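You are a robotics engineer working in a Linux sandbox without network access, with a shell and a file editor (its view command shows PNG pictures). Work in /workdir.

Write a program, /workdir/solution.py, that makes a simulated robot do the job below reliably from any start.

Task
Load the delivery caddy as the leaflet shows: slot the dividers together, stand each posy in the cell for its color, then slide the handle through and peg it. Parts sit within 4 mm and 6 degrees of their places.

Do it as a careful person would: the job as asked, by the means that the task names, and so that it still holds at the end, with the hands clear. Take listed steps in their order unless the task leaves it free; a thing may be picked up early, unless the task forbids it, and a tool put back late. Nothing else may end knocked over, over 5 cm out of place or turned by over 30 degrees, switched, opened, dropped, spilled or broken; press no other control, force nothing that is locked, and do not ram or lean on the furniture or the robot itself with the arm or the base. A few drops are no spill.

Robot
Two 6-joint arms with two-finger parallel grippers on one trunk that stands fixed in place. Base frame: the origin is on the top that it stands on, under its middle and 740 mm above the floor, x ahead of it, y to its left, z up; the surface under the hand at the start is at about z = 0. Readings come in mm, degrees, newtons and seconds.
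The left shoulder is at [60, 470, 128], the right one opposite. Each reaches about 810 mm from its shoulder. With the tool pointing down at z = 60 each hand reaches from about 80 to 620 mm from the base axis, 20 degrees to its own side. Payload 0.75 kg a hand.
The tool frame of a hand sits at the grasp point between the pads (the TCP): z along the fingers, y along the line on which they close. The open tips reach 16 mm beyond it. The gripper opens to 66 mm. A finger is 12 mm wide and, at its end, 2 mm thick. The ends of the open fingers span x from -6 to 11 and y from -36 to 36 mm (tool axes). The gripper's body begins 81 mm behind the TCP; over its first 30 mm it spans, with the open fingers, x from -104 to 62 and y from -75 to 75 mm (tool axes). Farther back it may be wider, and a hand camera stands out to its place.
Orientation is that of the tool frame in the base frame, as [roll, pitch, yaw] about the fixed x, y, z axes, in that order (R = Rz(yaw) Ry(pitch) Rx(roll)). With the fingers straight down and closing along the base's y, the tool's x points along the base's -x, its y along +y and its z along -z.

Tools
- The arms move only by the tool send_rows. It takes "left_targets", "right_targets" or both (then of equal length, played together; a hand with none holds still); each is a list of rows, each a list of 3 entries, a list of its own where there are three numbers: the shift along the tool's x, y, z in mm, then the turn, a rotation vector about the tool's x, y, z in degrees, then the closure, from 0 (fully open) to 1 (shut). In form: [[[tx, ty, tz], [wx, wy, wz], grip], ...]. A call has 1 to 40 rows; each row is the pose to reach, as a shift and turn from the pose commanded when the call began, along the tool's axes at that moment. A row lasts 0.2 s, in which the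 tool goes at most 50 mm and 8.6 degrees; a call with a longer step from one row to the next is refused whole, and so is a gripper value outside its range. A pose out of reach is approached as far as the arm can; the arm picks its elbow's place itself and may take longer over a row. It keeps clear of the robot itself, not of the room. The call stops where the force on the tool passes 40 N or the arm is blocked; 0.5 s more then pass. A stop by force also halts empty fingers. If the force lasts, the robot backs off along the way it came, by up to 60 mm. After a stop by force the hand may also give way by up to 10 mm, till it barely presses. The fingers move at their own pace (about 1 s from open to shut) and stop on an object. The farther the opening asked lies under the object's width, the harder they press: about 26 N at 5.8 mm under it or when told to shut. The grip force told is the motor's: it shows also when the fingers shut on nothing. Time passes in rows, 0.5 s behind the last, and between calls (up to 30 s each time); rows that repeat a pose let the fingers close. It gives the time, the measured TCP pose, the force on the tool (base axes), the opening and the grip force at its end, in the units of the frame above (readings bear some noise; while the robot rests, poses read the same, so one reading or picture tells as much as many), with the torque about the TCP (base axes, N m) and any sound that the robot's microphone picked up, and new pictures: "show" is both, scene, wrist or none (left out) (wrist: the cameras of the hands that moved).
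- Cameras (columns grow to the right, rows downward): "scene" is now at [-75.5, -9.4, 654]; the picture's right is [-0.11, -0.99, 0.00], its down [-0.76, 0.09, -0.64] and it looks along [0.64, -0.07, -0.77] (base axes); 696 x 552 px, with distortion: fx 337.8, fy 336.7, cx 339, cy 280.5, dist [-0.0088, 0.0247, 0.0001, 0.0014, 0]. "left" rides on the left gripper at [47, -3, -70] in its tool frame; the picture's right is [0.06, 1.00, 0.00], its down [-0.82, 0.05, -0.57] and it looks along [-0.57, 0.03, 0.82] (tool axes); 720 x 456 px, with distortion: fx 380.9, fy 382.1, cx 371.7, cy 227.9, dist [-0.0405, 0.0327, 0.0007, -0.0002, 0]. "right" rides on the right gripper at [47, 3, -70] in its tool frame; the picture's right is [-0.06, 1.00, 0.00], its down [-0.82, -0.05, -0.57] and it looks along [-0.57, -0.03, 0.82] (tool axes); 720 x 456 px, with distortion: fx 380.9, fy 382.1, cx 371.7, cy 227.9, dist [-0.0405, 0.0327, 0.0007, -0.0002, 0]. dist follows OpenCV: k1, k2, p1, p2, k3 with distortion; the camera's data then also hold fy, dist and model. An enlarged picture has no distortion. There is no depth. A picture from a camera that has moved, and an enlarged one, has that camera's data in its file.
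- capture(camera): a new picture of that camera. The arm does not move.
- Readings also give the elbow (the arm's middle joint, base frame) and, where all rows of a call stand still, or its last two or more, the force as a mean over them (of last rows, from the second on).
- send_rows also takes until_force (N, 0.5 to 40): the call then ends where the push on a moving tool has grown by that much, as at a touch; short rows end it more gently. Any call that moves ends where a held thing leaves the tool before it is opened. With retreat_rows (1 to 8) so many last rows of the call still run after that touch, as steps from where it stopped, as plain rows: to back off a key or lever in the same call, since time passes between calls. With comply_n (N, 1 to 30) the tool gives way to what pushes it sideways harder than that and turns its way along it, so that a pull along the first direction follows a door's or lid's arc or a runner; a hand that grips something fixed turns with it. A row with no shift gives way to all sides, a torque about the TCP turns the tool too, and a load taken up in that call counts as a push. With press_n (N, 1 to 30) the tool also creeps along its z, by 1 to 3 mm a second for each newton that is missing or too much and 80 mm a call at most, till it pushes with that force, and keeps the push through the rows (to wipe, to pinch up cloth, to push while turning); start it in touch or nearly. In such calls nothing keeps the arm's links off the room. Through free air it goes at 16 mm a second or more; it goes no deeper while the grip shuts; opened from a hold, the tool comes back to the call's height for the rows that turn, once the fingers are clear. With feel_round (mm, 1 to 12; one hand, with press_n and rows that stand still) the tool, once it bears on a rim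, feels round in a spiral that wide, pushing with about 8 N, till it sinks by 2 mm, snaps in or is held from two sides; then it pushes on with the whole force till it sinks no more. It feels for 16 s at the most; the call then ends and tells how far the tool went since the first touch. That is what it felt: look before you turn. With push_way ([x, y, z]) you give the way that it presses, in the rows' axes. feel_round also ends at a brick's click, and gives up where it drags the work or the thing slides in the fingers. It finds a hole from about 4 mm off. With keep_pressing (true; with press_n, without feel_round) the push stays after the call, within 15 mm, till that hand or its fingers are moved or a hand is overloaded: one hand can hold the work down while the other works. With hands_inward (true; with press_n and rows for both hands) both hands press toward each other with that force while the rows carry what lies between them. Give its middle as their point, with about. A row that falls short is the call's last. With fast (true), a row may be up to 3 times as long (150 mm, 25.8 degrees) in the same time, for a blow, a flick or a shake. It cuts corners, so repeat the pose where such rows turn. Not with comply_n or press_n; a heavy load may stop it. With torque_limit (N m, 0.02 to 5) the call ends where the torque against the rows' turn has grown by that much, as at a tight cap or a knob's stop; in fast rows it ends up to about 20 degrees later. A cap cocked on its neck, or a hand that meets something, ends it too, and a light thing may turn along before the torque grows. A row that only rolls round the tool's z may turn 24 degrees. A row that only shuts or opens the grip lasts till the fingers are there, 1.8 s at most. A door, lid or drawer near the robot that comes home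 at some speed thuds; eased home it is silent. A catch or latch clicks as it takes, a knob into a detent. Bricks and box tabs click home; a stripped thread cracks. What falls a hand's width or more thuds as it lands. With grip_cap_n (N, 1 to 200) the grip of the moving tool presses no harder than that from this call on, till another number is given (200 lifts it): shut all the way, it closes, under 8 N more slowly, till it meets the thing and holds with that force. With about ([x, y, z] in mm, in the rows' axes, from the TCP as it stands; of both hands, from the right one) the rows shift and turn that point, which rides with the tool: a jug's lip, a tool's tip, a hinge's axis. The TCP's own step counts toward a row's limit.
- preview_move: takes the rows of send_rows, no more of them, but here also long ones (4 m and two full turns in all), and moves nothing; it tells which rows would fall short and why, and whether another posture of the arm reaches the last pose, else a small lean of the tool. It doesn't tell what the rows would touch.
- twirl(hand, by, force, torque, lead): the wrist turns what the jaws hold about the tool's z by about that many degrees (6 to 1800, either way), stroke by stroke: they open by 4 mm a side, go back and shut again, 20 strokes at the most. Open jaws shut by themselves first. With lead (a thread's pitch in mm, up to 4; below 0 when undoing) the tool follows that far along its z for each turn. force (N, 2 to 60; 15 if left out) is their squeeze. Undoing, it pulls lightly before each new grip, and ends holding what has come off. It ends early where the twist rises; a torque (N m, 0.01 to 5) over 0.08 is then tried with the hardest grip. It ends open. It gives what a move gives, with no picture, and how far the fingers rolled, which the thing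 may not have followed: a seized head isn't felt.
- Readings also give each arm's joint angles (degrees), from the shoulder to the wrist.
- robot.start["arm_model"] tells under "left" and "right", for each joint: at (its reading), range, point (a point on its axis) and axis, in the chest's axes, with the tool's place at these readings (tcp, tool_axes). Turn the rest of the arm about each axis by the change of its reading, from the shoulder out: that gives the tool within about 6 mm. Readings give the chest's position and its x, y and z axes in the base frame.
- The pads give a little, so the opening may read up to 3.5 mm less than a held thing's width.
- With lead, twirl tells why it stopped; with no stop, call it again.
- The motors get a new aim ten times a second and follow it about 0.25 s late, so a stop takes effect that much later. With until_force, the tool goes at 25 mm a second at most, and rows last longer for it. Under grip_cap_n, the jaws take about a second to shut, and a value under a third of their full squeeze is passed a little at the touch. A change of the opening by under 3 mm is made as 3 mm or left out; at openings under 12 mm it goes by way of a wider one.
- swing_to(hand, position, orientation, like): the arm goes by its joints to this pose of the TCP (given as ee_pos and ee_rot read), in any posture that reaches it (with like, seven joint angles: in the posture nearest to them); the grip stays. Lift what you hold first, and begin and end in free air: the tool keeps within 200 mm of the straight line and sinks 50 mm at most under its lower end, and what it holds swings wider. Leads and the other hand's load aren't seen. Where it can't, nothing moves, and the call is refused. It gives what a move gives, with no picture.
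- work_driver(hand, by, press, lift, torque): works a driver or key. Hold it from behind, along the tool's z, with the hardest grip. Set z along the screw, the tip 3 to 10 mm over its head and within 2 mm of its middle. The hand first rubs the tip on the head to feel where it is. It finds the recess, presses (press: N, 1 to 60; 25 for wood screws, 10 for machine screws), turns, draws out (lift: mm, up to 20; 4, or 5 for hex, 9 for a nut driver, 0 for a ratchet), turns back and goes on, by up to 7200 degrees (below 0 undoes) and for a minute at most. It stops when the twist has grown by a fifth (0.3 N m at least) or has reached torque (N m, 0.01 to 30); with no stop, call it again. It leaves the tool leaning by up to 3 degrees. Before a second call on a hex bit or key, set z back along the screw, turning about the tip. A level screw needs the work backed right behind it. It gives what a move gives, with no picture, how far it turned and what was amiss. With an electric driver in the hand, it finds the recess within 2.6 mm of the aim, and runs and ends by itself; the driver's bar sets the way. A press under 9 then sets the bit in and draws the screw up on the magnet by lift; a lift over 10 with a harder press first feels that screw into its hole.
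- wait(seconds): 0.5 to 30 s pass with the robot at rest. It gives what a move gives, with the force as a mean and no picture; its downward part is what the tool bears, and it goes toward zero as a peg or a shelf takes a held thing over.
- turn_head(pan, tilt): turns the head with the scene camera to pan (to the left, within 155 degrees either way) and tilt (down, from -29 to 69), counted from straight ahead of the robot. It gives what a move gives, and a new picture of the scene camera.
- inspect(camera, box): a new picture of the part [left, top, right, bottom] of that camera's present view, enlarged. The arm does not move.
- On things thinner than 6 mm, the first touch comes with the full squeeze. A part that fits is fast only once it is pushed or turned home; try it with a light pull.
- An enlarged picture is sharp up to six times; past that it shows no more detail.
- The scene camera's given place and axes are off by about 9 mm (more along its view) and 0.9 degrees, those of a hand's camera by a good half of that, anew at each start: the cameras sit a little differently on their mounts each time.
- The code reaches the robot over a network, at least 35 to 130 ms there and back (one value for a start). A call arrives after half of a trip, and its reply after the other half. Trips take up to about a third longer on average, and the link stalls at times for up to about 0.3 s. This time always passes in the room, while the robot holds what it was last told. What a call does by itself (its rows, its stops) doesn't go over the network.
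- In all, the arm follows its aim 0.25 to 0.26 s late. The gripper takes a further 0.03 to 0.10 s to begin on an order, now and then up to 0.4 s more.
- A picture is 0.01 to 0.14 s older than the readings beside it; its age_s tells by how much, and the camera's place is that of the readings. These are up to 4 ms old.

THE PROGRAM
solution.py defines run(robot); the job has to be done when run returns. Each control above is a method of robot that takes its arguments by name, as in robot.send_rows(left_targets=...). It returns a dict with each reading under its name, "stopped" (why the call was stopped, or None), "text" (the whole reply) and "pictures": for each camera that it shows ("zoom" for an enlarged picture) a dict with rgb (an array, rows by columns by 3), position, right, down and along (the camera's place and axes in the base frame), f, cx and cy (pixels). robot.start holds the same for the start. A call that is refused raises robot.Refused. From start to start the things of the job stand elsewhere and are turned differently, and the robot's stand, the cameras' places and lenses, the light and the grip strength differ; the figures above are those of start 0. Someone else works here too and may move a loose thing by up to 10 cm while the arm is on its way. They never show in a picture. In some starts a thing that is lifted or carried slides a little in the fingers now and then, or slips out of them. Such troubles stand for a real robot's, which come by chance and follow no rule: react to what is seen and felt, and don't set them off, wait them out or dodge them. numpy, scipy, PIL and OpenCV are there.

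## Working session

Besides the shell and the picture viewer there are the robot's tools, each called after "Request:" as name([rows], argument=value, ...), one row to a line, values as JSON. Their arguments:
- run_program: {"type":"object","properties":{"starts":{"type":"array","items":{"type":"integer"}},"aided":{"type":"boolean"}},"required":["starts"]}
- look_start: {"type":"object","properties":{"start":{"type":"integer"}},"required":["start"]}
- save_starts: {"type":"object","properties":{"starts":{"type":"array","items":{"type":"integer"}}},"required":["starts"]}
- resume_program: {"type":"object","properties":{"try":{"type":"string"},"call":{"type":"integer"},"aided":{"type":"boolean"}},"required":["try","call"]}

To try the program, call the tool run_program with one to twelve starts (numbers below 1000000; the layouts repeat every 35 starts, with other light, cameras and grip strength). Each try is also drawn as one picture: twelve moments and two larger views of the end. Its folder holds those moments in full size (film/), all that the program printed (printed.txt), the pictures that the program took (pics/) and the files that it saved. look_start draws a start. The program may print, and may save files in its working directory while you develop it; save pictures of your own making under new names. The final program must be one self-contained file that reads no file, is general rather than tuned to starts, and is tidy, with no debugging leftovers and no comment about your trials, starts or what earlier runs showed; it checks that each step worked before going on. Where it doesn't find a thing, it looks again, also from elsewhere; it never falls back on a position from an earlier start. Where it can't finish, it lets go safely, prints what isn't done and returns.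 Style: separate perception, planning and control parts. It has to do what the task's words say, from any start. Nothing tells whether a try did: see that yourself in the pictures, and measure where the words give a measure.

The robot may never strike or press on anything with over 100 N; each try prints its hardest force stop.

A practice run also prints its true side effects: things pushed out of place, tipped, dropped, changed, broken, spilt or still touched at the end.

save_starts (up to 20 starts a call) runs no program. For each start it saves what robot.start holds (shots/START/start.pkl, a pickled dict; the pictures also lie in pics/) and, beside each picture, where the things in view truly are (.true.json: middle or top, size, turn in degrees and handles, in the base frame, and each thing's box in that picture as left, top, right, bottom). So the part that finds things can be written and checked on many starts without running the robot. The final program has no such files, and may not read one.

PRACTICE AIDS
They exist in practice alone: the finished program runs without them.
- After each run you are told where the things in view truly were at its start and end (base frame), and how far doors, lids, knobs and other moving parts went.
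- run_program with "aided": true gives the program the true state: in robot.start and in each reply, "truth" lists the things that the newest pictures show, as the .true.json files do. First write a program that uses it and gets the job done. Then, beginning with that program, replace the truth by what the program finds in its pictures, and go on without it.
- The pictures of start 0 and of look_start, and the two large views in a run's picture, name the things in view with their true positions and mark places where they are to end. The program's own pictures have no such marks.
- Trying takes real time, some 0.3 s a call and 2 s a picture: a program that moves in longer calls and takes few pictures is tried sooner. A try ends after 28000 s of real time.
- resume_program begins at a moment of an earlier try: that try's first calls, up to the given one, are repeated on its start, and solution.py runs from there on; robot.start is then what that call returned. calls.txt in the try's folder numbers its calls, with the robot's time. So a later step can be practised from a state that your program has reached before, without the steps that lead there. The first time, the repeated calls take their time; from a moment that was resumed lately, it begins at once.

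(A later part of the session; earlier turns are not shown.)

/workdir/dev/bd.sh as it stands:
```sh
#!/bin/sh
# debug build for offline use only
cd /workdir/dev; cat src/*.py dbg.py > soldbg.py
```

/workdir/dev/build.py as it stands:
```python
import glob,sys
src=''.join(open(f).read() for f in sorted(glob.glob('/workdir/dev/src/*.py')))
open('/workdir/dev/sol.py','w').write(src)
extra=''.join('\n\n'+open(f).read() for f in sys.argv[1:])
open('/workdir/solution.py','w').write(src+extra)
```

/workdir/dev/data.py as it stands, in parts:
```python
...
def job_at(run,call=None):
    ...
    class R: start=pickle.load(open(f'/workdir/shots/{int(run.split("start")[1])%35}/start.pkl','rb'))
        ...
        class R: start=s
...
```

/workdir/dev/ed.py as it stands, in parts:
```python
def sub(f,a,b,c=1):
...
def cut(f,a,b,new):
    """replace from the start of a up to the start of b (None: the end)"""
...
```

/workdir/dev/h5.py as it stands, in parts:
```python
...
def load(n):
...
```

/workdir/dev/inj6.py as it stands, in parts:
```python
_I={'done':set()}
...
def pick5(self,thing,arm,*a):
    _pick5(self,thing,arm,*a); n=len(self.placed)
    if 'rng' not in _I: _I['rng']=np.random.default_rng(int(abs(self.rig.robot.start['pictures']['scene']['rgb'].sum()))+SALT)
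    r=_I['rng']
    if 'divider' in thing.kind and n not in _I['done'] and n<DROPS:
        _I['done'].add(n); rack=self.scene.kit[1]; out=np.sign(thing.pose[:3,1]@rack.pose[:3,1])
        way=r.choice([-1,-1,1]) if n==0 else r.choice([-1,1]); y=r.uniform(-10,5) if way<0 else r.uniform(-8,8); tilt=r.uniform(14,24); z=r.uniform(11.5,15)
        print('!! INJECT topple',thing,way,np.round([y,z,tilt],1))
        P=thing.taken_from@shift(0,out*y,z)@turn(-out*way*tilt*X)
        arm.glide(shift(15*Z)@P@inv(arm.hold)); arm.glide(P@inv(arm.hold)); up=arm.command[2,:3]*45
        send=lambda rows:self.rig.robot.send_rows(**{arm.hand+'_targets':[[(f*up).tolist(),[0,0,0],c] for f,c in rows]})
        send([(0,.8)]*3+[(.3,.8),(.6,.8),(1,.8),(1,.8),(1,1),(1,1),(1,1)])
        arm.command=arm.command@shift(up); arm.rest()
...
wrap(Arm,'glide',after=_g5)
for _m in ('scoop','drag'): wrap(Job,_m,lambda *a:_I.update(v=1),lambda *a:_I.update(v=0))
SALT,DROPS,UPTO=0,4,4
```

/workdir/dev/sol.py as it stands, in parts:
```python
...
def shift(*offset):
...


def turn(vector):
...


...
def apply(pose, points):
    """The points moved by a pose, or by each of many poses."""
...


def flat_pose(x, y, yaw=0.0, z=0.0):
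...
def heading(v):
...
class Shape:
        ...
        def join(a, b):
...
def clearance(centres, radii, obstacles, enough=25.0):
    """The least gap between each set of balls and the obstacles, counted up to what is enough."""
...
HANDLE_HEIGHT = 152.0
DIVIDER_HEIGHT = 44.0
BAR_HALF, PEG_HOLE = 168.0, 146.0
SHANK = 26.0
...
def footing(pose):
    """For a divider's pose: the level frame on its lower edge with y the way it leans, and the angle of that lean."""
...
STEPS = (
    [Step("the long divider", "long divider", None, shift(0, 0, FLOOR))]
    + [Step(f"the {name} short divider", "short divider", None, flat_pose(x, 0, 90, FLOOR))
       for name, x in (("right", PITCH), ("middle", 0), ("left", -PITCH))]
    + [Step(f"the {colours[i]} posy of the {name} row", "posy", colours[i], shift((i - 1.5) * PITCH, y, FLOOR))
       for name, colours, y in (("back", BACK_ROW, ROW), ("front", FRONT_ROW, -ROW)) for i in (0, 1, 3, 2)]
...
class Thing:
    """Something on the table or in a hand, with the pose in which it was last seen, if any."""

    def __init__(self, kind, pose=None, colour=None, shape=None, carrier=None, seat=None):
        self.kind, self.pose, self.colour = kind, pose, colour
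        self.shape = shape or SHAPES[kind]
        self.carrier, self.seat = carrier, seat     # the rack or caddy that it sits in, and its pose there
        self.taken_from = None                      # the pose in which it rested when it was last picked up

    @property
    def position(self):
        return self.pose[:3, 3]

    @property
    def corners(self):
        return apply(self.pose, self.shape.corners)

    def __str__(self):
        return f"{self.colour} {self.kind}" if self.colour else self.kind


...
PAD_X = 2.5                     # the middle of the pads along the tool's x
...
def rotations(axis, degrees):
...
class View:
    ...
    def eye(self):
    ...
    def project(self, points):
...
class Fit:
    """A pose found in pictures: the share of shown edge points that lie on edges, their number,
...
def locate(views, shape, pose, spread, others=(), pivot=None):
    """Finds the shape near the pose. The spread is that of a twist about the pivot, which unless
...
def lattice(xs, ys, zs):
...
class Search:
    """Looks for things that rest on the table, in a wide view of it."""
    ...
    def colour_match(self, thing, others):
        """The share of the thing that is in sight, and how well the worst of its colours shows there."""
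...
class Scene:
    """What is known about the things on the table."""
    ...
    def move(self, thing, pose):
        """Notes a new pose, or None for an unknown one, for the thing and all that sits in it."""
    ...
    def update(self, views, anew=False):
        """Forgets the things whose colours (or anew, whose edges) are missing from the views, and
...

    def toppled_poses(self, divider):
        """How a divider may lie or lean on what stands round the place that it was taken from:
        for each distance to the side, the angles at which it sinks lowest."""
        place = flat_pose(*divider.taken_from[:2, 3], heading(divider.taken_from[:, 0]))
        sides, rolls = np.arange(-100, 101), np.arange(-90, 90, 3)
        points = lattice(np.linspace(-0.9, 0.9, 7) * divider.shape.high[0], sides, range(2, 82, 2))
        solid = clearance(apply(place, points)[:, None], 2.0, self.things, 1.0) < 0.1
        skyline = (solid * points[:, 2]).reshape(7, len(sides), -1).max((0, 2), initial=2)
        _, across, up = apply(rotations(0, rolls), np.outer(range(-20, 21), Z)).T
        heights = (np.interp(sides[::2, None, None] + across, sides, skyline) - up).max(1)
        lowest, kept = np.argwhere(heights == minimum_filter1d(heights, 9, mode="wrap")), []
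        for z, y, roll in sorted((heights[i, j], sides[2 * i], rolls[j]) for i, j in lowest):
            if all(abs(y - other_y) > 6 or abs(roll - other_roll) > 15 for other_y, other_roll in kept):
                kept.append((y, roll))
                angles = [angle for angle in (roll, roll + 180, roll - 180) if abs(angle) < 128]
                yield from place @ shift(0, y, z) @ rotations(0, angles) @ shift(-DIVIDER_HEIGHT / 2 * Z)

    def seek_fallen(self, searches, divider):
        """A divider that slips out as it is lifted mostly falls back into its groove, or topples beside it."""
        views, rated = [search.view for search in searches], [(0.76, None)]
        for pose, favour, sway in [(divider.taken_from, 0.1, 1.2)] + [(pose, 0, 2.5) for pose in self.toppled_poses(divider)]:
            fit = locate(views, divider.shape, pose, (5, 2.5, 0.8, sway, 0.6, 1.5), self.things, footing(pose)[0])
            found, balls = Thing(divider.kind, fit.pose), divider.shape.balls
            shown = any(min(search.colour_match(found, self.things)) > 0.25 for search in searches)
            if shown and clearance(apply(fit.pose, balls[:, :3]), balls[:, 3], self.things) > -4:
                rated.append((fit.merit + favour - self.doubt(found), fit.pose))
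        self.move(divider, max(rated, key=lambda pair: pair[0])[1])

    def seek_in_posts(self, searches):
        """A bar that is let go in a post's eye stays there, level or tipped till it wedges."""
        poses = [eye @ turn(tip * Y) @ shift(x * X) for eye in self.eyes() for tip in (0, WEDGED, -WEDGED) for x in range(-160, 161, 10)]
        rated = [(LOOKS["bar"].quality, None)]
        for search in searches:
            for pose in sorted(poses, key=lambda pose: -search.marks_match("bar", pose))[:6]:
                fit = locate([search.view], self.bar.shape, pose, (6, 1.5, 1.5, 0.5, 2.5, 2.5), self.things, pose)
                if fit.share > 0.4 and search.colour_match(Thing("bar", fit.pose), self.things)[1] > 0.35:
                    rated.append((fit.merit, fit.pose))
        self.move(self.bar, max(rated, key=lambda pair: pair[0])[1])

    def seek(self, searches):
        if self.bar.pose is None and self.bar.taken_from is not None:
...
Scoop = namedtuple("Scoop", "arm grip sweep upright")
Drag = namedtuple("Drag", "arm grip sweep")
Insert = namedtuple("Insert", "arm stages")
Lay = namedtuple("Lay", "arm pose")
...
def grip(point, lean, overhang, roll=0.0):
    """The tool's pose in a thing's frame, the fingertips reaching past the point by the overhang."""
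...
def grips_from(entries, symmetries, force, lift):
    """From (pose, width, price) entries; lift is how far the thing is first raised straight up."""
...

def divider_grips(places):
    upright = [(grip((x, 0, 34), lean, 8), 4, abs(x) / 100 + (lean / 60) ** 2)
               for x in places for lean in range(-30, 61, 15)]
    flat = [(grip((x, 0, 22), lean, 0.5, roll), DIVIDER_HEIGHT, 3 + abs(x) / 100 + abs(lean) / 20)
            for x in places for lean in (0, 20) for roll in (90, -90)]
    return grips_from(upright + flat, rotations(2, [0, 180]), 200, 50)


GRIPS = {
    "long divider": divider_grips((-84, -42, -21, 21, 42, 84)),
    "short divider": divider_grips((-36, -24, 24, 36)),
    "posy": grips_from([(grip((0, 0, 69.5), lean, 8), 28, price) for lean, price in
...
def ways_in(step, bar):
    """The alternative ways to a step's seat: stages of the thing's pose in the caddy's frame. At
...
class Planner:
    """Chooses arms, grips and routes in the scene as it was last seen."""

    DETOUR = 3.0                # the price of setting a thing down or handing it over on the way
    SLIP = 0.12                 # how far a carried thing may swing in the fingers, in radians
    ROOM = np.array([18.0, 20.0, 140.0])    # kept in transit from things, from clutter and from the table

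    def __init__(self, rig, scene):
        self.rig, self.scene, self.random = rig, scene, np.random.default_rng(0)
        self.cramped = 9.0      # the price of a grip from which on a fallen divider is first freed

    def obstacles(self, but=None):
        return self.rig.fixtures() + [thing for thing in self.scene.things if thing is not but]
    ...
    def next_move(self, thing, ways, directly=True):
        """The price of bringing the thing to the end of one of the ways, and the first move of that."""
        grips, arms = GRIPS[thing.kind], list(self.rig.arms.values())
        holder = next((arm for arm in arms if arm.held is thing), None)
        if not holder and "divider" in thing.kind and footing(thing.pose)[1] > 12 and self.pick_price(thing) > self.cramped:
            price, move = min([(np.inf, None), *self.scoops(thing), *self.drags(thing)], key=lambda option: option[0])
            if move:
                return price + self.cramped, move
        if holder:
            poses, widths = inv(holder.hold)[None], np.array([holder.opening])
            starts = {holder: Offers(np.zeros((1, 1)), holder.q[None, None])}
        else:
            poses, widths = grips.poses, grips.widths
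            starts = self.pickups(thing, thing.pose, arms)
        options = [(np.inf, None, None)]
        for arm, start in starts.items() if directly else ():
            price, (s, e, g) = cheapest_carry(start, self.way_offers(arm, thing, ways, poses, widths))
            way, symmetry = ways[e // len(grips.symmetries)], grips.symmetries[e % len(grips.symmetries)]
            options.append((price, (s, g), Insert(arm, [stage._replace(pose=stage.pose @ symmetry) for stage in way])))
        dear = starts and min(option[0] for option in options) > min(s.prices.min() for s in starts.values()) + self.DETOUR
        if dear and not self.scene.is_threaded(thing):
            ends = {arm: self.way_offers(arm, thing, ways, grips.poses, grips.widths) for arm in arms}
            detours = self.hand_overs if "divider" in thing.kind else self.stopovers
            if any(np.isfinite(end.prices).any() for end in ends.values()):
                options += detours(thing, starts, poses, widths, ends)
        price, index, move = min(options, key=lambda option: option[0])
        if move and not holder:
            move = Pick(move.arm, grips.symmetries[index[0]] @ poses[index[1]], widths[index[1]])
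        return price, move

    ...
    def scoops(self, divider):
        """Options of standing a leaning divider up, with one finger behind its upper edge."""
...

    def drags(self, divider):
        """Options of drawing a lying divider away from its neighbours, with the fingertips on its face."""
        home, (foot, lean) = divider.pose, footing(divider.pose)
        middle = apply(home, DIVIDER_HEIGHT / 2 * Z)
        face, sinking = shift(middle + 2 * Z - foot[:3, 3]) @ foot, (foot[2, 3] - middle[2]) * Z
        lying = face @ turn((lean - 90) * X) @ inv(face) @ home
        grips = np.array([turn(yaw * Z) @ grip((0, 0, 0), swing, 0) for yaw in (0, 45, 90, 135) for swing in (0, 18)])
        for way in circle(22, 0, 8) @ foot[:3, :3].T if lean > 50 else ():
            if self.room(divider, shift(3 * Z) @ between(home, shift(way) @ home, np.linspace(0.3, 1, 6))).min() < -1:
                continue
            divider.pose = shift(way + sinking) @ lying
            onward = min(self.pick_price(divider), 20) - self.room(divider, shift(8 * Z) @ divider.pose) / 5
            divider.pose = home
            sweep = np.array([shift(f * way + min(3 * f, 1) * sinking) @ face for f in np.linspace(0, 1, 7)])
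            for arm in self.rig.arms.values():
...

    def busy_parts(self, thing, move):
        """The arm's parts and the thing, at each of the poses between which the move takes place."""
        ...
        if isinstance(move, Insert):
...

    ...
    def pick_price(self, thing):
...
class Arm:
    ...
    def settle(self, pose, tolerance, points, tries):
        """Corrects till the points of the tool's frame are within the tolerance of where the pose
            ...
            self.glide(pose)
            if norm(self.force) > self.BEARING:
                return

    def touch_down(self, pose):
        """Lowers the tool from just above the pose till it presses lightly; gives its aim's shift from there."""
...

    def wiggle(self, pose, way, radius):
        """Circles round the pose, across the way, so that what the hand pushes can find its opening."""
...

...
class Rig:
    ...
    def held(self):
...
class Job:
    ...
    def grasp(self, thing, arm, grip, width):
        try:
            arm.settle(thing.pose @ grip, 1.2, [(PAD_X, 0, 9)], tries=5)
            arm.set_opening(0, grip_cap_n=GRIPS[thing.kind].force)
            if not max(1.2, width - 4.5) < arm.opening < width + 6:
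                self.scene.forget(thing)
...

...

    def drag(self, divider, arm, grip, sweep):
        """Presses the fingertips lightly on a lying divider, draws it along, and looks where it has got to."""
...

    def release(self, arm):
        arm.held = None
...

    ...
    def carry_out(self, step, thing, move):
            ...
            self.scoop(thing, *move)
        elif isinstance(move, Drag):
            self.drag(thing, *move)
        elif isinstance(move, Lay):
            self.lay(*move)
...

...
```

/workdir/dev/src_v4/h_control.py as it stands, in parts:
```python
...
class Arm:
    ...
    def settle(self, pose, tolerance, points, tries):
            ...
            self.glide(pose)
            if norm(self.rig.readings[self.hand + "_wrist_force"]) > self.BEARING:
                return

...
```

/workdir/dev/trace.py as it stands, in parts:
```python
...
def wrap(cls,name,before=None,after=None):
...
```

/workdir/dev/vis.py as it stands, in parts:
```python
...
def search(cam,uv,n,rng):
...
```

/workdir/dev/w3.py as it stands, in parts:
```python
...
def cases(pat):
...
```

```bash
cd /workdir/dev; cp -r src src_drag; cat ed.py; cat > _e.py <<'E'
from ed import *
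sub('g_plan','''        self.cramped = 9.0      # the price of a grip from which on a fallen divider is first freed
''','')
sub('g_plan','''    SLIP = 0.12 ''','''    CRAMPED = 9.0               # the price of a grip from which on a leaning divider is first stood up
    SLIP = 0.12 ''')
sub('g_plan','self.pick_price(thing) > self.cramped:','self.pick_price(thing) > self.CRAMPED:')
sub('g_plan','return price + self.cramped, move','return price + self.CRAMPED, move')
sub('g_plan','*self.scoops(thing), *self.drags(thing)]','*self.scoops(thing)]')
sub('g_plan','Drag = namedtuple("Drag", "arm grip sweep")\n','')
cut('g_plan','    def drags(self','    def busy_parts','')
cut('i_job','    def drag(self','    def release','')
sub('i_job','''        elif isinstance(move, Drag):
            self.drag(thing, *move)
''','')
cut('h_control','    def touch_down','    def wiggle','')
sub('h_control','''    @property
    def force(self):
        return np.array(self.rig.readings[self.hand + "_wrist_force"])

''','')
sub('h_control','norm(self.force)','norm(self.rig.readings[self.hand + "_wrist_force"])')
cut('g_plan','def divider_grips','GRIPS = {','''def divider_grips(places, tabs):
    """By its faces; lying, by its long edges; hemmed in, by a tab, with a fingertip in the notch beside that."""
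    upright = [(grip((x, 0, 34), lean, 8), 4, abs(x) / 100 + (lean / 60) ** 2)
               for x in places for lean in range(-30, 61, 15)]
    flat = [(grip((x, 0, 22), lean, 0.5, roll), DIVIDER_HEIGHT, 3 + abs(x) / 100 + abs(lean) / 20)
            for x in places for lean in (0, 20) for roll in (90, -90)]
    hemmed_in = [(shift(tab) @ turn(roll * X) @ turn(yaw * Z) @ grip((0, 0, 0), 0, 1.5), TAB_WIDTH, 9)
                 for tab in tabs for roll in (90, -90) for yaw in (90, -90)]
    return grips_from(upright + flat + hemmed_in, rotations(2, [0, 180]), 200, 50)


''')
sub('g_plan','divider_grips((-84, -42, -21, 21, 42, 84))','divider_grips((-84, -42, -21, 21, 42, 84), [(31.5, 0, 33), (95, 0, 33)])')
sub('g_plan','divider_grips((-36, -24, 24, 36))','divider_grips((-36, -24, 24, 36), [(32, 0, 11)])')
sub('b_kit','DIVIDER_HEIGHT = 44.0\n','DIVIDER_HEIGHT, TAB_WIDTH = 44.0, 59.0      # a tab runs from a notch to the next, or to the end\n')
sub('i_job','''        try:
            arm.settle(thing.pose @ grip, 1.2, [(PAD_X, 0, 9)], tries=5)
''','''        try:
            if width == TAB_WIDTH:
                arm.settle(thing.pose @ grip @ shift(-8 * Z), 0.5, [(PAD_X, 0, 16)], tries=8)
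            arm.settle(thing.pose @ grip, 1.2, [(PAD_X, 0, 9)], tries=5)
''')
cut('f_scene','    def toppled_poses','    def seek_in_posts','''    def toppled_poses(self, divider, skew):
        """How a divider may lie or lean on what stands round the place that it was taken from:
        for each distance to the side, the angles at which it sinks lowest and an edge bears."""
        place = flat_pose(*divider.taken_from[:2, 3], heading(divider.taken_from[:, 0]) + skew)
        along, sides = np.linspace(-0.9, 0.9, 18) * divider.shape.high[0], np.arange(-120, 121)
        rolls, slopes, kept = np.arange(-90, 90, 3), np.linspace(-0.1, 0.1, 9), []
        points = lattice(along, sides, range(2, 82, 2))
        solid = clearance(apply(place, points)[:, None], 2.0, self.things, 1.0) < 0.1
        skylines = (solid * points[:, 2]).reshape(len(along), len(sides), -1).max(2, initial=2)
        _, across, up = apply(rotations(0, rolls), np.outer(range(-20, 21), Z)).T
        needs = np.array([np.interp(sides[::2, None, None] + across, sides, skyline) - up for skyline in skylines])
        tipped = (needs.max(2) - np.outer(slopes, along)[..., None, None]).max(1)
        heights, slopes = tipped.min(0), slopes[tipped.argmin(0)]
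        bears = np.delete(needs, slice(9, -9), 2).max((0, 2)) > needs.max((0, 2)) - 1
        lowest = np.argwhere(bears & (heights == minimum_filter1d(heights, 9, mode="wrap")))
        for z, y, roll, slope in sorted((heights[i, j], sides[2 * i], rolls[j], slopes[i, j]) for i, j in lowest):
            if all(abs(y - other_y) > 6 or abs(roll - other_roll) > 15 for other_y, other_roll in kept):
                kept.append((y, roll))
                angles = [angle for angle in (roll, roll + 180, roll - 180) if abs(angle) < 128]
                yield from place @ shift(0, y, z) @ turn(np.degrees(-slope) * Y) @ rotations(0, angles) @ shift(-DIVIDER_HEIGHT / 2 * Z)

    def seek_fallen(self, searches, divider):
        """A divider that slips out as it is lifted mostly falls back into its groove, or topples beside it."""
        def fits(poses, favour, sway):
            for pose in poses:
                fit = locate(views, divider.shape, pose, (5, 2.5, 0.8, sway, 0.6, skew / 3), self.things, footing(pose)[0])
                found, balls = Thing(divider.kind, fit.pose), divider.shape.balls
                shown = any(min(search.colour_match(found, self.things)) > 0.25 for search in searches)
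                if shown and clearance(apply(fit.pose, balls[:, :3]), balls[:, 3], self.things) > -4:
                    yield fit.merit + favour - self.doubt(found), fit.pose

        views, skew = [search.view for search in searches], 650 / divider.shape.high[0]
        rated = [(0.76, None), *fits([divider.taken_from], 0.1, 1.2)]
        for n in (0, 1, -1, 2, -2):
            rated += fits(self.toppled_poses(divider, n * skew), 0, 2.5)
            rating, pose = max(rated, key=lambda pair: pair[0])
            if rating > 0.82 or len(views) == 1:
                break
        self.move(divider, pose)

''')
E
python3 _e.py; ./bd.sh; cat > w6.py <<'E'
from w3 import *
from multiprocessing import Pool
def show(dv,p): rel=inv(dv.taken_from)@p; return np.r_[apply(rel,22*Z),heading(rel[1:3,2])-90,(heading(rel[:,0])+90)%180-90,np.degrees(rel[2,0])].round(0).astype(int).tolist()
def work(c):
    name,sc,dv,views,true=c; out=[]
    for vs in (views,views[-1:]):
        L=[]; d0=Scene.doubt; l0=S.locate; t0=time.time()
        def loc(*a): L.append([l0(*a),0]); return L[-1][0]
        def doubt(s,f): L[-1][1]=1; return 0
        S.locate=loc; Scene.doubt=doubt; dv.pose=None; sc.seek_fallen([Search(v) for v in vs],dv); S.locate=l0; Scene.doubt=d0
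        f=next((l[0] for l in L if l[0].pose is dv.pose),None) or max([l[0] for l in L if l[1]]+[Fit(np.eye(4))],key=lambda f:f.merit)
        tag='none' if dv.pose is None else 'ok' if norm(apply(dv.pose,22*Z)-true)<7 else 'WRONG'
        out.append(f"{tag} {show(dv,f.pose)} {f.merit:.2f} n{len(L)} {time.time()-t0:.0f}s")
    print(f"{name} {str(dv)[0]} {apply(inv(dv.taken_from),true).round(0).astype(int).tolist()} "+' || '.join(out),flush=True)
if __name__=='__main__':
    cv2.setNumThreads(0); k=int(sys.argv[2])
    for i,c in enumerate(cases(sys.argv[1])):
        if i%2==k: work(c)
E
export OMP_NUM_THREADS=1 OPENBLAS_NUM_THREADS=1; timeout 560 python3 w6.py '045_start4[67][249]' 0 > m1.txt 2>&1 & timeout 560 python3 w6.py '045_start4[67][249]' 1 > m2.txt 2>&1; wait; cat m1.txt m2.txt | sort -V
```

```text
def sub(f,a,b,c=1):
    f='/workdir/dev/'+(f if '.' in f else 'src/'+f+'.py'); s=open(f).read(); assert a in s,(f,a); open(f,'w').write(s.replace(a,b,c))
def cut(f,a,b,new):
    """replace from the start of a up to the start of b (None: the end)"""
    f='/workdir/dev/'+(f if '.' in f else 'src/'+f+'.py'); s=open(f).read(); i=s.index(a); j=len(s) if b is None else s.index(b,i+1); open(f,'w').write(s[:i]+new+s[j:])
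045_462:4 l [-3, 35, 13] none [-3, -10, 29, 28, 0, 0] 0.67 n399 66s || none [9, 44, -4, -90, 3, 1] 0.75 n82 6s
045_462:8 l [-3, 43, 5] none [2, -97, 30, 21, 0, 0] 0.71 n401 67s || none [-6, -37, 30, 11, 1, 0] 0.72 n79 6s
045_462:12 l [-3, 43, 5] none [5, -96, 22, 60, 1, 0] 0.58 n403 78s || none [-5, 40, 5, -62, 5, 0] 0.72 n77 6s
045_462:16 l [-3, 43, 5] none [5, -86, 31, 22, 1, 0] 0.60 n406 79s || WRONG [2, 15, 13, 29, 1, 0] 0.78 n85 6s
045_462:24 l [-3, 43, 5] none [3, -69, 48, -86, 1, 0] 0.59 n409 68s || WRONG [-8, -92, 14, 17, 0, 0] 0.84 n81 5s
045_462:39 l [-3, 43, 5] none [-2, 15, 13, 29, 0, 0] 0.73 n414 54s || none [-1, -43, 35, 2, 1, 0] 0.74 n82 7s
045_474:4 l [-1, -18, 23] ok [-2, -17, 22, 62, 0, 0] 0.88 n85 17s || ok [-1, -17, 22, 63, 0, 0] 0.88 n85 8s
045_474:7 s [0, 7, 27] ok [0, 7, 27, -19, 0, 0] 0.89 n94 14s || ok [1, 8, 26, -19, 0, 0] 0.80 n94 6s
045_474:14 s [0, 19, 14] ok [-2, 19, 14, -89, 0, 0] 0.85 n84 13s || ok [0, 20, 12, -89, 0, 0] 0.85 n84 6s
045_474:17 s [-3, 2, 15] ok [-3, 3, 13, -269, -21, 0] 0.87 n209 34s || none [0, 27, 12, -91, 0, 0] 0.58 n82 5s
045_474:24 s [-4, 2, 15] ok [-4, 2, 14, 89, -22, 0] 0.83 n211 30s || none [-4, 26, 13, -90, 0, 0] 0.57 n82 6s
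045_474:31 s [-4, 2, 15] ok [-4, 2, 14, 90, -22, 0] 0.90 n207 30s || none [-4, 26, 13, 90, 0, 0] 0.53 n78 5s
045_479:4 l [-3, 44, 5] none [-3, 45, 6, -94, 2, -4] 0.72 n405 73s || WRONG [-14, -39, 32, 7, 0, 0] 0.77 n86 7s
045_479:8 l [-3, 44, 5] none [-13, -39, 32, 7, 0, 0] 0.73 n407 56s || none [-6, -38, 33, 11, 0, 0] 0.74 n82 7s
045_479:12 l [-3, 44, 5] none [-3, 43, 3, -73, 0, 0] 0.71 n414 81s || none [-4, 43, 3, -73, 0, 0] 0.72 n83 7s
045_479:16 l [-3, 44, 5] WRONG [2, 15, 14, 31, 0, 0] 0.92 n84 12s || WRONG [2, 15, 14, 31, 0, 0] 0.92 n84 7s
045_479:20 l [-3, 44, 5] WRONG [-5, 15, 14, 31, 0, 0] 0.84 n164 31s || WRONG [0, 15, 14, 31, 0, 0] 0.91 n82 8s
```

```bash
cd /workdir/dev; cat > w11.py <<'E'
from w3 import *
ims=[]
for name,sc,dv,views,true in cases('045_start4[67][29]'):
    if name.split(':')[1] not in ('4','8') and name!='045_479:16': continue
    row=[]
    for v in (views[0],views[-1]):
        im=v.rgb[...,::-1]
        if im.shape[1]>800: c=v.project(true).astype(int); im=np.pad(im,((200,200),(200,200),(0,0)))[c[1]+50:c[1]+350,c[0]+90:c[0]+340]
        row.append(cv2.resize(im,(im.shape[1]*380//im.shape[0],380)))
    im=np.hstack(row).copy(); cv2.putText(im,name,(3,14),0,.5,(0,255,255)); ims.append(im); print(name,[(t.position.round(0) if t.pose is not None else None) for t in sc.kit[4:6]])
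ims+=[0*ims[0]]*(-len(ims)%2); cv2.imwrite('a.png',np.vstack([np.hstack(ims[i:i+2]) for i in range(0,len(ims),2)]))
E
python3 w11.py
```

```text
045_462:4 [array([126.,  87.,   8.]), None]
045_462:8 [array([126.,  87.,   8.]), None]
045_479:4 [array([ 84., 129.,   8.]), None]
045_479:8 [array([ 84., 129.,   8.]), None]
045_479:16 [array([ 84., 129.,   8.]), None]
```

View /workdir/dev/a.png

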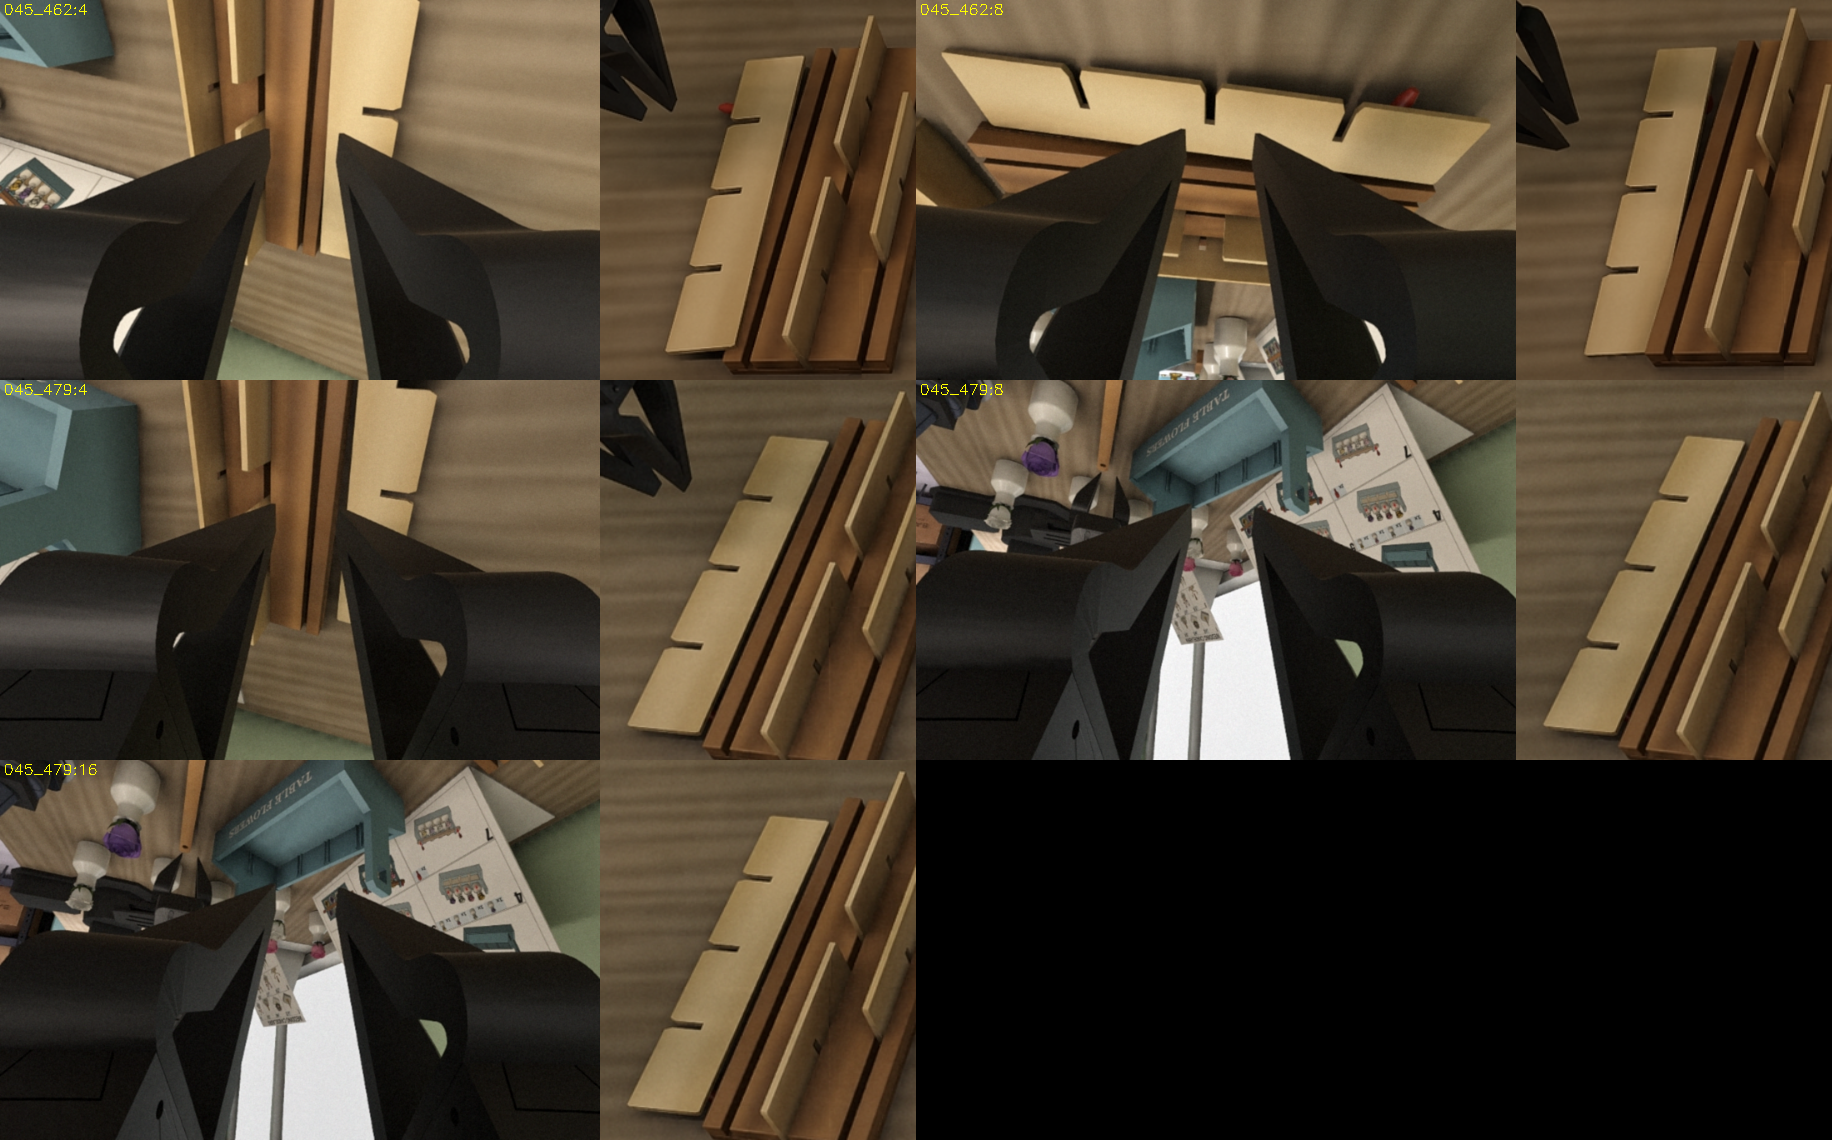

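```bash
cd /workdir/dev; cat > w12.py <<'E'
from w3 import *
from w6 import show
cv2.setNumThreads(0); k=int(sys.argv[2])
for i,(name,sc,dv,views,true) in enumerate(cases(sys.argv[1])):
    if name not in ('045_462:4','045_462:8','045_462:12','045_479:4','045_479:8','045_479:12','045_474:17','045_474:24') or i%2!=k: continue
    t0=time.time(); H=[p for p in sc.toppled_poses(dv,0) if footing(p)[1]>80]; sk=650/dv.shape.high[0]; out=[]
    for p in H:
        p=shift(5*Z)@p
        for sp in ((6,5,4,9,3,sk),(3,3,3,6,2,sk/2)):
            pv=shift(apply(p,22*Z)-footing(p)[0][:3,3])@footing(p)[0]
            f=locate(views,dv.shape,p,sp,sc.things,pv); p=f.pose
        out.append(f)
    print(name,apply(inv(dv.taken_from),true).round(0),len(H),f'{time.time()-t0:.0f}s',*[f'\n    {show(dv,f.pose)} {f.merit:.2f}' for f in sorted(out,key=lambda f:-f.merit)[:4]],flush=True)
E
export OMP_NUM_THREADS=1 OPENBLAS_NUM_THREADS=1; timeout 560 python3 w12.py '045_start4[67][249]' 0 > m1.txt 2>&1 & timeout 560 python3 w12.py '045_start4[67][249]' 1 > m2.txt 2>&1; wait; cat m1.txt m2.txt
```

```text
045_462:4 [-3. 35. 13.] 38 14s 
    [-2, 35, 11, -94, 3, 0] 0.85 
    [-2, 35, 11, -94, 3, 0] 0.84 
    [-2, 35, 11, -94, 3, 0] 0.84 
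    [-2, 35, 11, -94, 3, 0] 0.84
045_462:12 [-3. 43.  5.] 38 16s 
    [-2, 43, 4, -90, 3, 4] 0.85 
    [-2, 43, 4, -90, 3, 4] 0.85 
    [-2, 43, 4, -90, 3, 4] 0.85 
    [-2, 43, 4, -90, 3, 4] 0.85
045_474:24 [-4.  2. 15.] 52 14s 
    [-5, 2, 15, -270, -22, 0] 0.82 
    [-5, 2, 15, -270, -22, 0] 0.82 
    [-5, 2, 15, -270, -22, 0] 0.82 
    [-4, 2, 15, -270, -22, 0] 0.81
045_479:4 [-3. 44.  5.] 40 13s 
    [-3, 45, 5, -88, 2, -3] 0.74 
    [-3, 45, 5, -88, 2, -3] 0.74 
    [-3, 45, 5, -88, 2, -3] 0.74 
    [-3, 45, 5, -88, 2, -3] 0.74
045_479:12 [-3. 44.  5.] 38 14s 
    [-6, -11, 13, -264, -1, 1] 0.80 
    [-5, 42, 8, -88, 2, -3] 0.72 
    [-5, 42, 8, -88, 2, -3] 0.72 
    [-5, 42, 8, -88, 2, -3] 0.72
045_462:8 [-3. 43.  5.] 38 15s 
    [-2, 42, 6, -91, 3, 4] 0.81 
    [-2, 42, 6, -91, 3, 4] 0.81 
    [-2, 42, 6, -91, 3, 4] 0.81 
    [-2, 42, 6, -91, 3, 4] 0.81
045_474:17 [-3.  2. 15.] 54 18s 
    [-4, 2, 15, -270, -21, 0] 0.82 
    [-4, 2, 15, -270, -21, 0] 0.82 
    [-4, 2, 15, -270, -21, 0] 0.82 
    [-4, 2, 15, -270, -21, 0] 0.82
045_479:8 [-3. 44.  5.] 38 10s 
    [-4, 43, 4, -75, 2, -4] 0.79 
    [-3, 44, 3, -74, 2, -4] 0.78 
    [-3, 45, 1, -74, 2, -4] 0.78 
    [-2, 46, 0, -73, 2, -4] 0.77
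```

```bash
cd /workdir/dev; cat > _e.py <<'E'
from ed import *
cut('f_scene','    def toppled_poses','    def seek_in_posts','''    def toppled_poses(self, divider):
        """How a divider may lie or lean on what stands round the place that it was taken from:
        for each distance to the side, the angles at which it sinks lowest and bears near an edge."""
        place = flat_pose(*divider.taken_from[:2, 3], heading(divider.taken_from[:, 0]))
        sides, rolls, kept = np.arange(-100, 101), np.arange(-90, 90, 3), []
        points = lattice(np.linspace(-0.9, 0.9, 7) * divider.shape.high[0], sides, range(2, 82, 2))
        solid = clearance(apply(place, points)[:, None], 2.0, self.things, 1.0) < 0.1
        skyline = (solid * points[:, 2]).reshape(7, len(sides), -1).max((0, 2), initial=2)
        _, across, up = apply(rotations(0, rolls), np.outer(range(-20, 21), Z)).T
        needs = np.interp(sides[::2, None, None] + across, sides, skyline) - up
        heights, at_edges = needs.max(1), np.delete(needs, slice(9, -9), 1).max(1)
        lowest = np.argwhere((heights == minimum_filter1d(heights, 9, mode="wrap")) & (at_edges > heights - 1))
        for z, y, roll in sorted((heights[i, j], sides[2 * i], rolls[j]) for i, j in lowest):
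            if all(abs(y - other_y) > 6 or abs(roll - other_roll) > 15 for other_y, other_roll in kept):
                kept.append((y, roll))
                angles = [angle for angle in (roll, roll + 180, roll - 180) if abs(angle) < 128]
                yield from place @ shift(0, y, z) @ rotations(0, angles) @ shift(-DIVIDER_HEIGHT / 2 * Z)

    def seek_fallen(self, searches, divider):
        """A divider that slips out as it is lifted mostly falls back into its groove, or topples
        beside it; else it lies askew there, or propped up on something."""
        def consider(pose, spreads, favour=0.0):
            for spread in spreads:
                pivot = shift(apply(pose, DIVIDER_HEIGHT / 2 * Z)) @ turn(heading(pose[:, 0]) * Z)
                fit = locate([search.view for search in searches], divider.shape, pose, spread, self.things, pivot)
                pose = fit.pose
            found, balls = Thing(divider.kind, pose), divider.shape.balls
            shown = any(min(search.colour_match(found, self.things)) > 0.25 for search in searches)
            if shown and min(clearance(apply(pose, balls[:, :3]), balls[:, 3], self.things), *found.corners[:, 2]) > -4:
                rated.append((fit.merit + favour - self.doubt(found), pose))

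        rated, toppled = [(0.76, None)], list(self.toppled_poses(divider))
        consider(divider.taken_from, [(5, 2.5, 0.8, 1.2, 0.6, 1.5)], 0.1)
        for guess in toppled:
            consider(guess, [(5, 2.5, 0.8, 2.5, 0.6, 1.5)])
        if all(rating < 0.82 for rating, _ in rated):
            for guess in [pose for pose in toppled if footing(pose)[1] > 60][::3]:
                consider(shift(5 * Z) @ guess, np.outer((1, 0.6, 0.3), (6, 5, 4, 9, 3, 650 / divider.shape.high[0])))
        self.move(divider, max(rated, key=lambda pair: pair[0])[1])

''')
E
python3 _e.py; ./bd.sh
cat > runw6.sh <<'E'
export OMP_NUM_THREADS=1 OPENBLAS_NUM_THREADS=1; python3 w6.py "$1" 0 > m1.txt 2>&1 & python3 w6.py "$1" 1 > m2.txt 2>&1; wait; cat m1.txt m2.txt | sort -V
E
bash runw6.sh '04[45]_start*'
```

```text
Still running in the background as job /tmp/bash_jobs.1000/4b976d479040 (pid 19256).
```

```bash
cd /workdir/dev; cat m1.txt m2.txt | sort -V > m3.txt; wc -l m3.txt; grep -c "\] ok .*|| ok" m3.txt; grep -v "\] ok .*|| ok" m3.txt | sed 's/, /,/g'
```

```text
83 m3.txt
67
044_462:4 l [-4,66,0] none [-13,-41,48,72,0,0] 0.66 n123 23s || none [3,-40,31,4,0,0] 0.73 n123 11s
044_468:7 l [-2,-6,28] WRONG [1,-6,22,0,0,0] 0.78 n72 16s || WRONG [3,-5,22,0,0,0] 0.76 n72 6s
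045_460:4 l [-3,-21,28] ok [-1,-21,25,49,0,0] 0.85 n72 17s || WRONG [2,-17,22,47,0,0] 0.89 n72 7s
045_460:7 s [-4,-32,-4] WRONG [-5,-50,-4,-270,-11,0] 0.86 n80 15s || WRONG [-10,-55,4,90,-10,-2] 0.81 n134 8s
045_461:10 s [15,-27,26] WRONG [-1,-20,25,52,-2,0] 0.85 n76 14s || WRONG [0,-35,31,21,1,0] 0.84 n76 5s
045_462:4 l [-3,35,13] ok [-2,35,11,-94,3,0] 0.84 n115 22s || WRONG [-10,29,21,-95,4,-1] 0.79 n115 10s
045_462:24 l [-3,43,5] ok [-2,43,4,-90,3,4] 0.78 n107 21s || WRONG [-16,-68,51,-70,1,-2] 0.80 n107 7s
045_463:7 l [-3,38,-4] none [0,38,-4,-90,0,0] 0.75 n120 25s || ok [1,38,-4,-91,0,0] 0.89 n72 7s
045_476:7 s [0,-14,14] ok [1,-13,13,-269,9,0] 0.85 n69 12s || none [-4,-15,21,-255,9,0] 0.73 n123 7s
045_477:7 s [-1,-18,26] none [0,-18,25,56,3,0] 0.76 n122 20s || none [-1,-54,31,19,1,0] 0.74 n122 6s
045_477:15 s [0,2,21] ok [0,4,22,-1,0,0] 0.83 n79 13s || WRONG [0,-21,14,19,1,0] 0.77 n133 8s
045_479:4 l [-3,44,5] none [-3,45,5,-88,2,-3] 0.74 n122 21s || WRONG [-9,-81,31,24,0,0] 0.76 n122 10s
045_479:8 l [-3,44,5] none [5,-40,32,4,0,0] 0.69 n114 16s || WRONG [-4,-36,32,13,0,0] 0.77 n114 9s
045_479:12 l [-3,44,5] none [-5,42,8,-89,2,-4] 0.72 n115 21s || none [-2,-94,14,30,0,0] 0.72 n115 8s
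045_479:16 l [-3,44,5] WRONG [0,15,14,31,0,0] 0.92 n72 11s || WRONG [0,15,14,31,0,0] 0.92 n72 6s
045_479:20 l [-3,44,5] WRONG [0,16,13,31,0,1] 0.83 n71 13s || WRONG [0,16,13,31,0,0] 0.91 n71 6s
```

```bash
cd /workdir/dev; cat > _e.py <<'E'
from ed import *
sub('f_scene','shown = any(min(search.colour_match(found, self.things)) > 0.25 for search in searches)','sightings = sum(min(search.colour_match(found, self.things)) > 0.25 for search in searches)')
sub('f_scene','if shown and min(clearance','if sightings and min(clearance')
sub('f_scene','rated.append((fit.merit + favour - self.doubt(found), pose))','rated.append((fit.merit + favour + 0.08 * (sightings > 1) - self.doubt(found), pose))')
sub('f_scene','[(0.76, None)], list','[(0.81, None)], list')
sub('f_scene','rating < 0.82 for','rating < 0.9 for')
sub('f_scene','''            for guess in [pose for pose in toppled if footing(pose)[1] > 60][::3]:''','''            for guess in [pose for pose in toppled if footing(pose)[1] > 60]:''')
E
python3 _e.py; ./bd.sh; cat > w9.py <<'E'
from data import *
for run in sorted(glob.glob('/workdir/runs/04[45]_start*/states.pkl')):
    S_,_=pickle.load(open(run,'rb')); run=run.split('/')[3]; seen=[]
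    for c in S_:
        if not any(p is not None and k is None and footing(p)[1]>12 and p[2,3]<45 for p,s,k in S_[c]['kit'][-4:]): continue
        job=job_at(run,c); sc=job.scene
        for d in [t for t in sc.kit[-4:] if t.pose is not None and t.carrier is None and t not in job.rig.held() and footing(t.pose)[1]>12]:
            if job.rig.held() or sc.kit[1].pose is None or any(norm(d.position-p)<15 for p in seen): continue
            seen.append(d.position); P=job.planner; R=inv(sc.kit[1].pose); pr,m=P.next_move(d,ways_in(STEPS[d.kind[0]=='s'],None))
            print(run[:3],run[9:],c,str(d)[0],'lean',round(footing(d.pose)[1]),apply(R@d.pose,22*Z).round(0),'pick',round(P.pick_price(d),1),'->',round(pr,1),type(m).__name__,getattr(m,'width',''),flush=True)
E
timeout 570 python3 w9.py
```

```text
044 461 80 l lean 90 [-5. 75.  1.] pick 9.0 -> 12.8 Pick 59.0
044 461 118 l lean 90 [-10.  99.   1.] pick 3.4 -> 12.9 Pick 59.0
044 462 90 l lean 27 [-2. -1. 50.] pick 5.1 -> 5.2 Pick 4.0
044 462 111 l lean 78 [ -3. 102.   3.] pick 9.0 -> 12.6 Pick 59.0
044 462 131 l lean 90 [ -2. 115.  -1.] pick 3.3 -> 12.5 Pick 59.0
044 463 83 l lean 89 [ 2. 79.  2.] pick 9.0 -> 12.5 Pick 59.0
045 460 82 l lean 49 [-1. 15. 32.] pick 19.5 -> 10.5 Scoop 
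045 460 147 s lean 90 [ -5. -90.   2.] pick 9.0 -> 14.2 Pick 59.0
045 461 131 s lean 89 [-78.  24.  18.] pick 6.0 -> 20.9 Pick 44.0
045 461 205 s lean 52 [ 74. -20.  30.] pick 10.7 -> 9.2 Scoop 
045 461 269 s lean 90 [ -2. -13.  18.] pick 5.9 -> 30.6 Pick 44.0
045 462 90 l lean 89 [ 9. 81.  0.] pick 12.7 -> 16.8 Pick 59.0
045 462 121 l lean 26 [ 1. -1. 50.] pick 5.7 -> 5.9 Pick 4.0
045 463 82 l lean 90 [ 1. 73.  1.] pick 9.0 -> 12.5 Pick 59.0
045 463 129 l lean 90 [ 3. 90.  1.] pick 5.5 -> 12.5 Pick 59.0
045 463 200 s lean 62 [ -1. -20.  27.] pick 10.8 -> 14.3 Scoop 
045 474 81 l lean 63 [-2. 19. 27.] pick 11.1 -> 18.8 Scoop 
045 474 146 s lean 19 [  0. -27.  33.] pick 15.8 -> 9.2 Scoop 
045 474 237 s lean 89 [-76.  19.  19.] pick 5.5 -> 25.5 Pick 59.0
045 475 132 s lean 64 [ -3. -63.  11.] pick inf -> inf NoneType 
045 475 187 s lean 90 [-76. -11.  19.] pick 5.2 -> 26.8 Pick 59.0
045 475 277 s lean 90 [ -8. -74.   2.] pick 12.0 -> 27.3 Pick 59.0
045 475 366 s lean 90 [-16. -87.   2.] pick 9.0 -> 24.3 Pick 59.0
045 476 82 l lean 63 [-2. 20. 26.] pick 10.8 -> 19.2 Scoop 
045 476 152 s lean 90 [-72. -10.  18.] pick 6.1 -> 21.1 Pick 44.0
045 476 221 s lean 90 [ -0. -24.  18.] pick 6.0 -> 30.5 Pick 44.0
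045 477 82 l lean 62 [-2. 19. 27.] pick 11.1 -> 12.4 Scoop 
045 477 159 s lean 55 [-73. -19.  28.] pick 11.5 -> 9.2 Scoop 
045 477 341 s lean 89 [ 73. -18.  17.] pick 13.4 -> 33.8 Pick 59.0
045 478 81 l lean 90 [-3. 74.  1.] pick 9.0 -> 12.6 Pick 59.0
045 478 126 l lean 90 [ 2. 92.  1.] pick 4.5 -> 12.6 Pick 59.0
045 478 281 s lean 90 [-76.  18.  18.] pick 5.9 -> 30.4 Pick 44.0
045 479 111 l lean 28 [-0. -1. 51.] pick 4.9 -> 5.1 Pick 4.0
045 479 159 l lean 31 [ 4. 53. 15.] pick 15.1 -> 14.8 Scoop 
```

```bash
cd /workdir/dev; cat > _e.py <<'E'
from ed import *
sub('g_plan','''grip((0, 0, 0), 0, 1.5), TAB_WIDTH, 9)
                 for tab in tabs for roll in (90, -90) for yaw in (90, -90)]''','''grip((0, 0, 0), lean, 1.2), TAB_WIDTH, 9 + abs(lean) / 10)
                 for tab in tabs for lean in (0, 20, -20) for roll in (90, -90) for yaw in (90, -90)]''')
E
python3 _e.py; ./bd.sh; sed -i "s#04\[45\]_start\*#'+sys.argv[1]+'#" w9.py; python3 w9.py '045_start47[57]'; python3 build.py dbg.py trace.py inj6.py; sed -i "s/for _m in ('scoop','drag')/for _m in ('scoop',)/" inj6.py; cat >> inj6.py <<'E'
wrap(Job,'grasp',lambda s,t,a,g,w:w>50 and (_I.update(v=2),print('   TAB goal',(t.pose@g)[:3,3].round(1))),lambda *a:_I.get('v')==2 and _I.update(v=0))
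wrap(Job,'release',lambda *a:_I.update(v=0))
E
sed -i 's/way=r.choice(\[-1,-1,1\]) if n==0 else r.choice(\[-1,1\])/way=r.choice([-1,-1,1]) if n==0 else r.choice([-1,1]); way=1 if n==0 and SALT==1 else way/; s/y=r.uniform(-10,5) if way<0 else r.uniform(-8,8)/y=r.uniform(-10,5) if way<0 else r.uniform(2 if SALT==1 else -8,8)/' inj6.py; sed -i 's/^SALT,DROPS,UPTO=.*/SALT,DROPS,UPTO=1,3,3/' inj6.py; python3 build.py dbg.py trace.py inj6.py
```

```text
045 475 132 s lean 64 [ -3. -63.  11.] pick 23.0 -> 27.2 Pick 59.0
045 475 187 s lean 90 [-76. -11.  19.] pick 5.2 -> 26.5 Pick 59.0
045 475 277 s lean 90 [ -8. -74.   2.] pick 11.9 -> 27.2 Pick 59.0
045 475 366 s lean 90 [-16. -87.   2.] pick 9.0 -> 24.3 Pick 59.0
045 477 82 l lean 62 [-2. 19. 27.] pick 11.0 -> 12.4 Scoop 
045 477 159 s lean 55 [-73. -19.  28.] pick 11.3 -> 9.2 Scoop 
045 477 341 s lean 89 [ 73. -18.  17.] pick 13.4 -> 33.4 Pick 59.0
```

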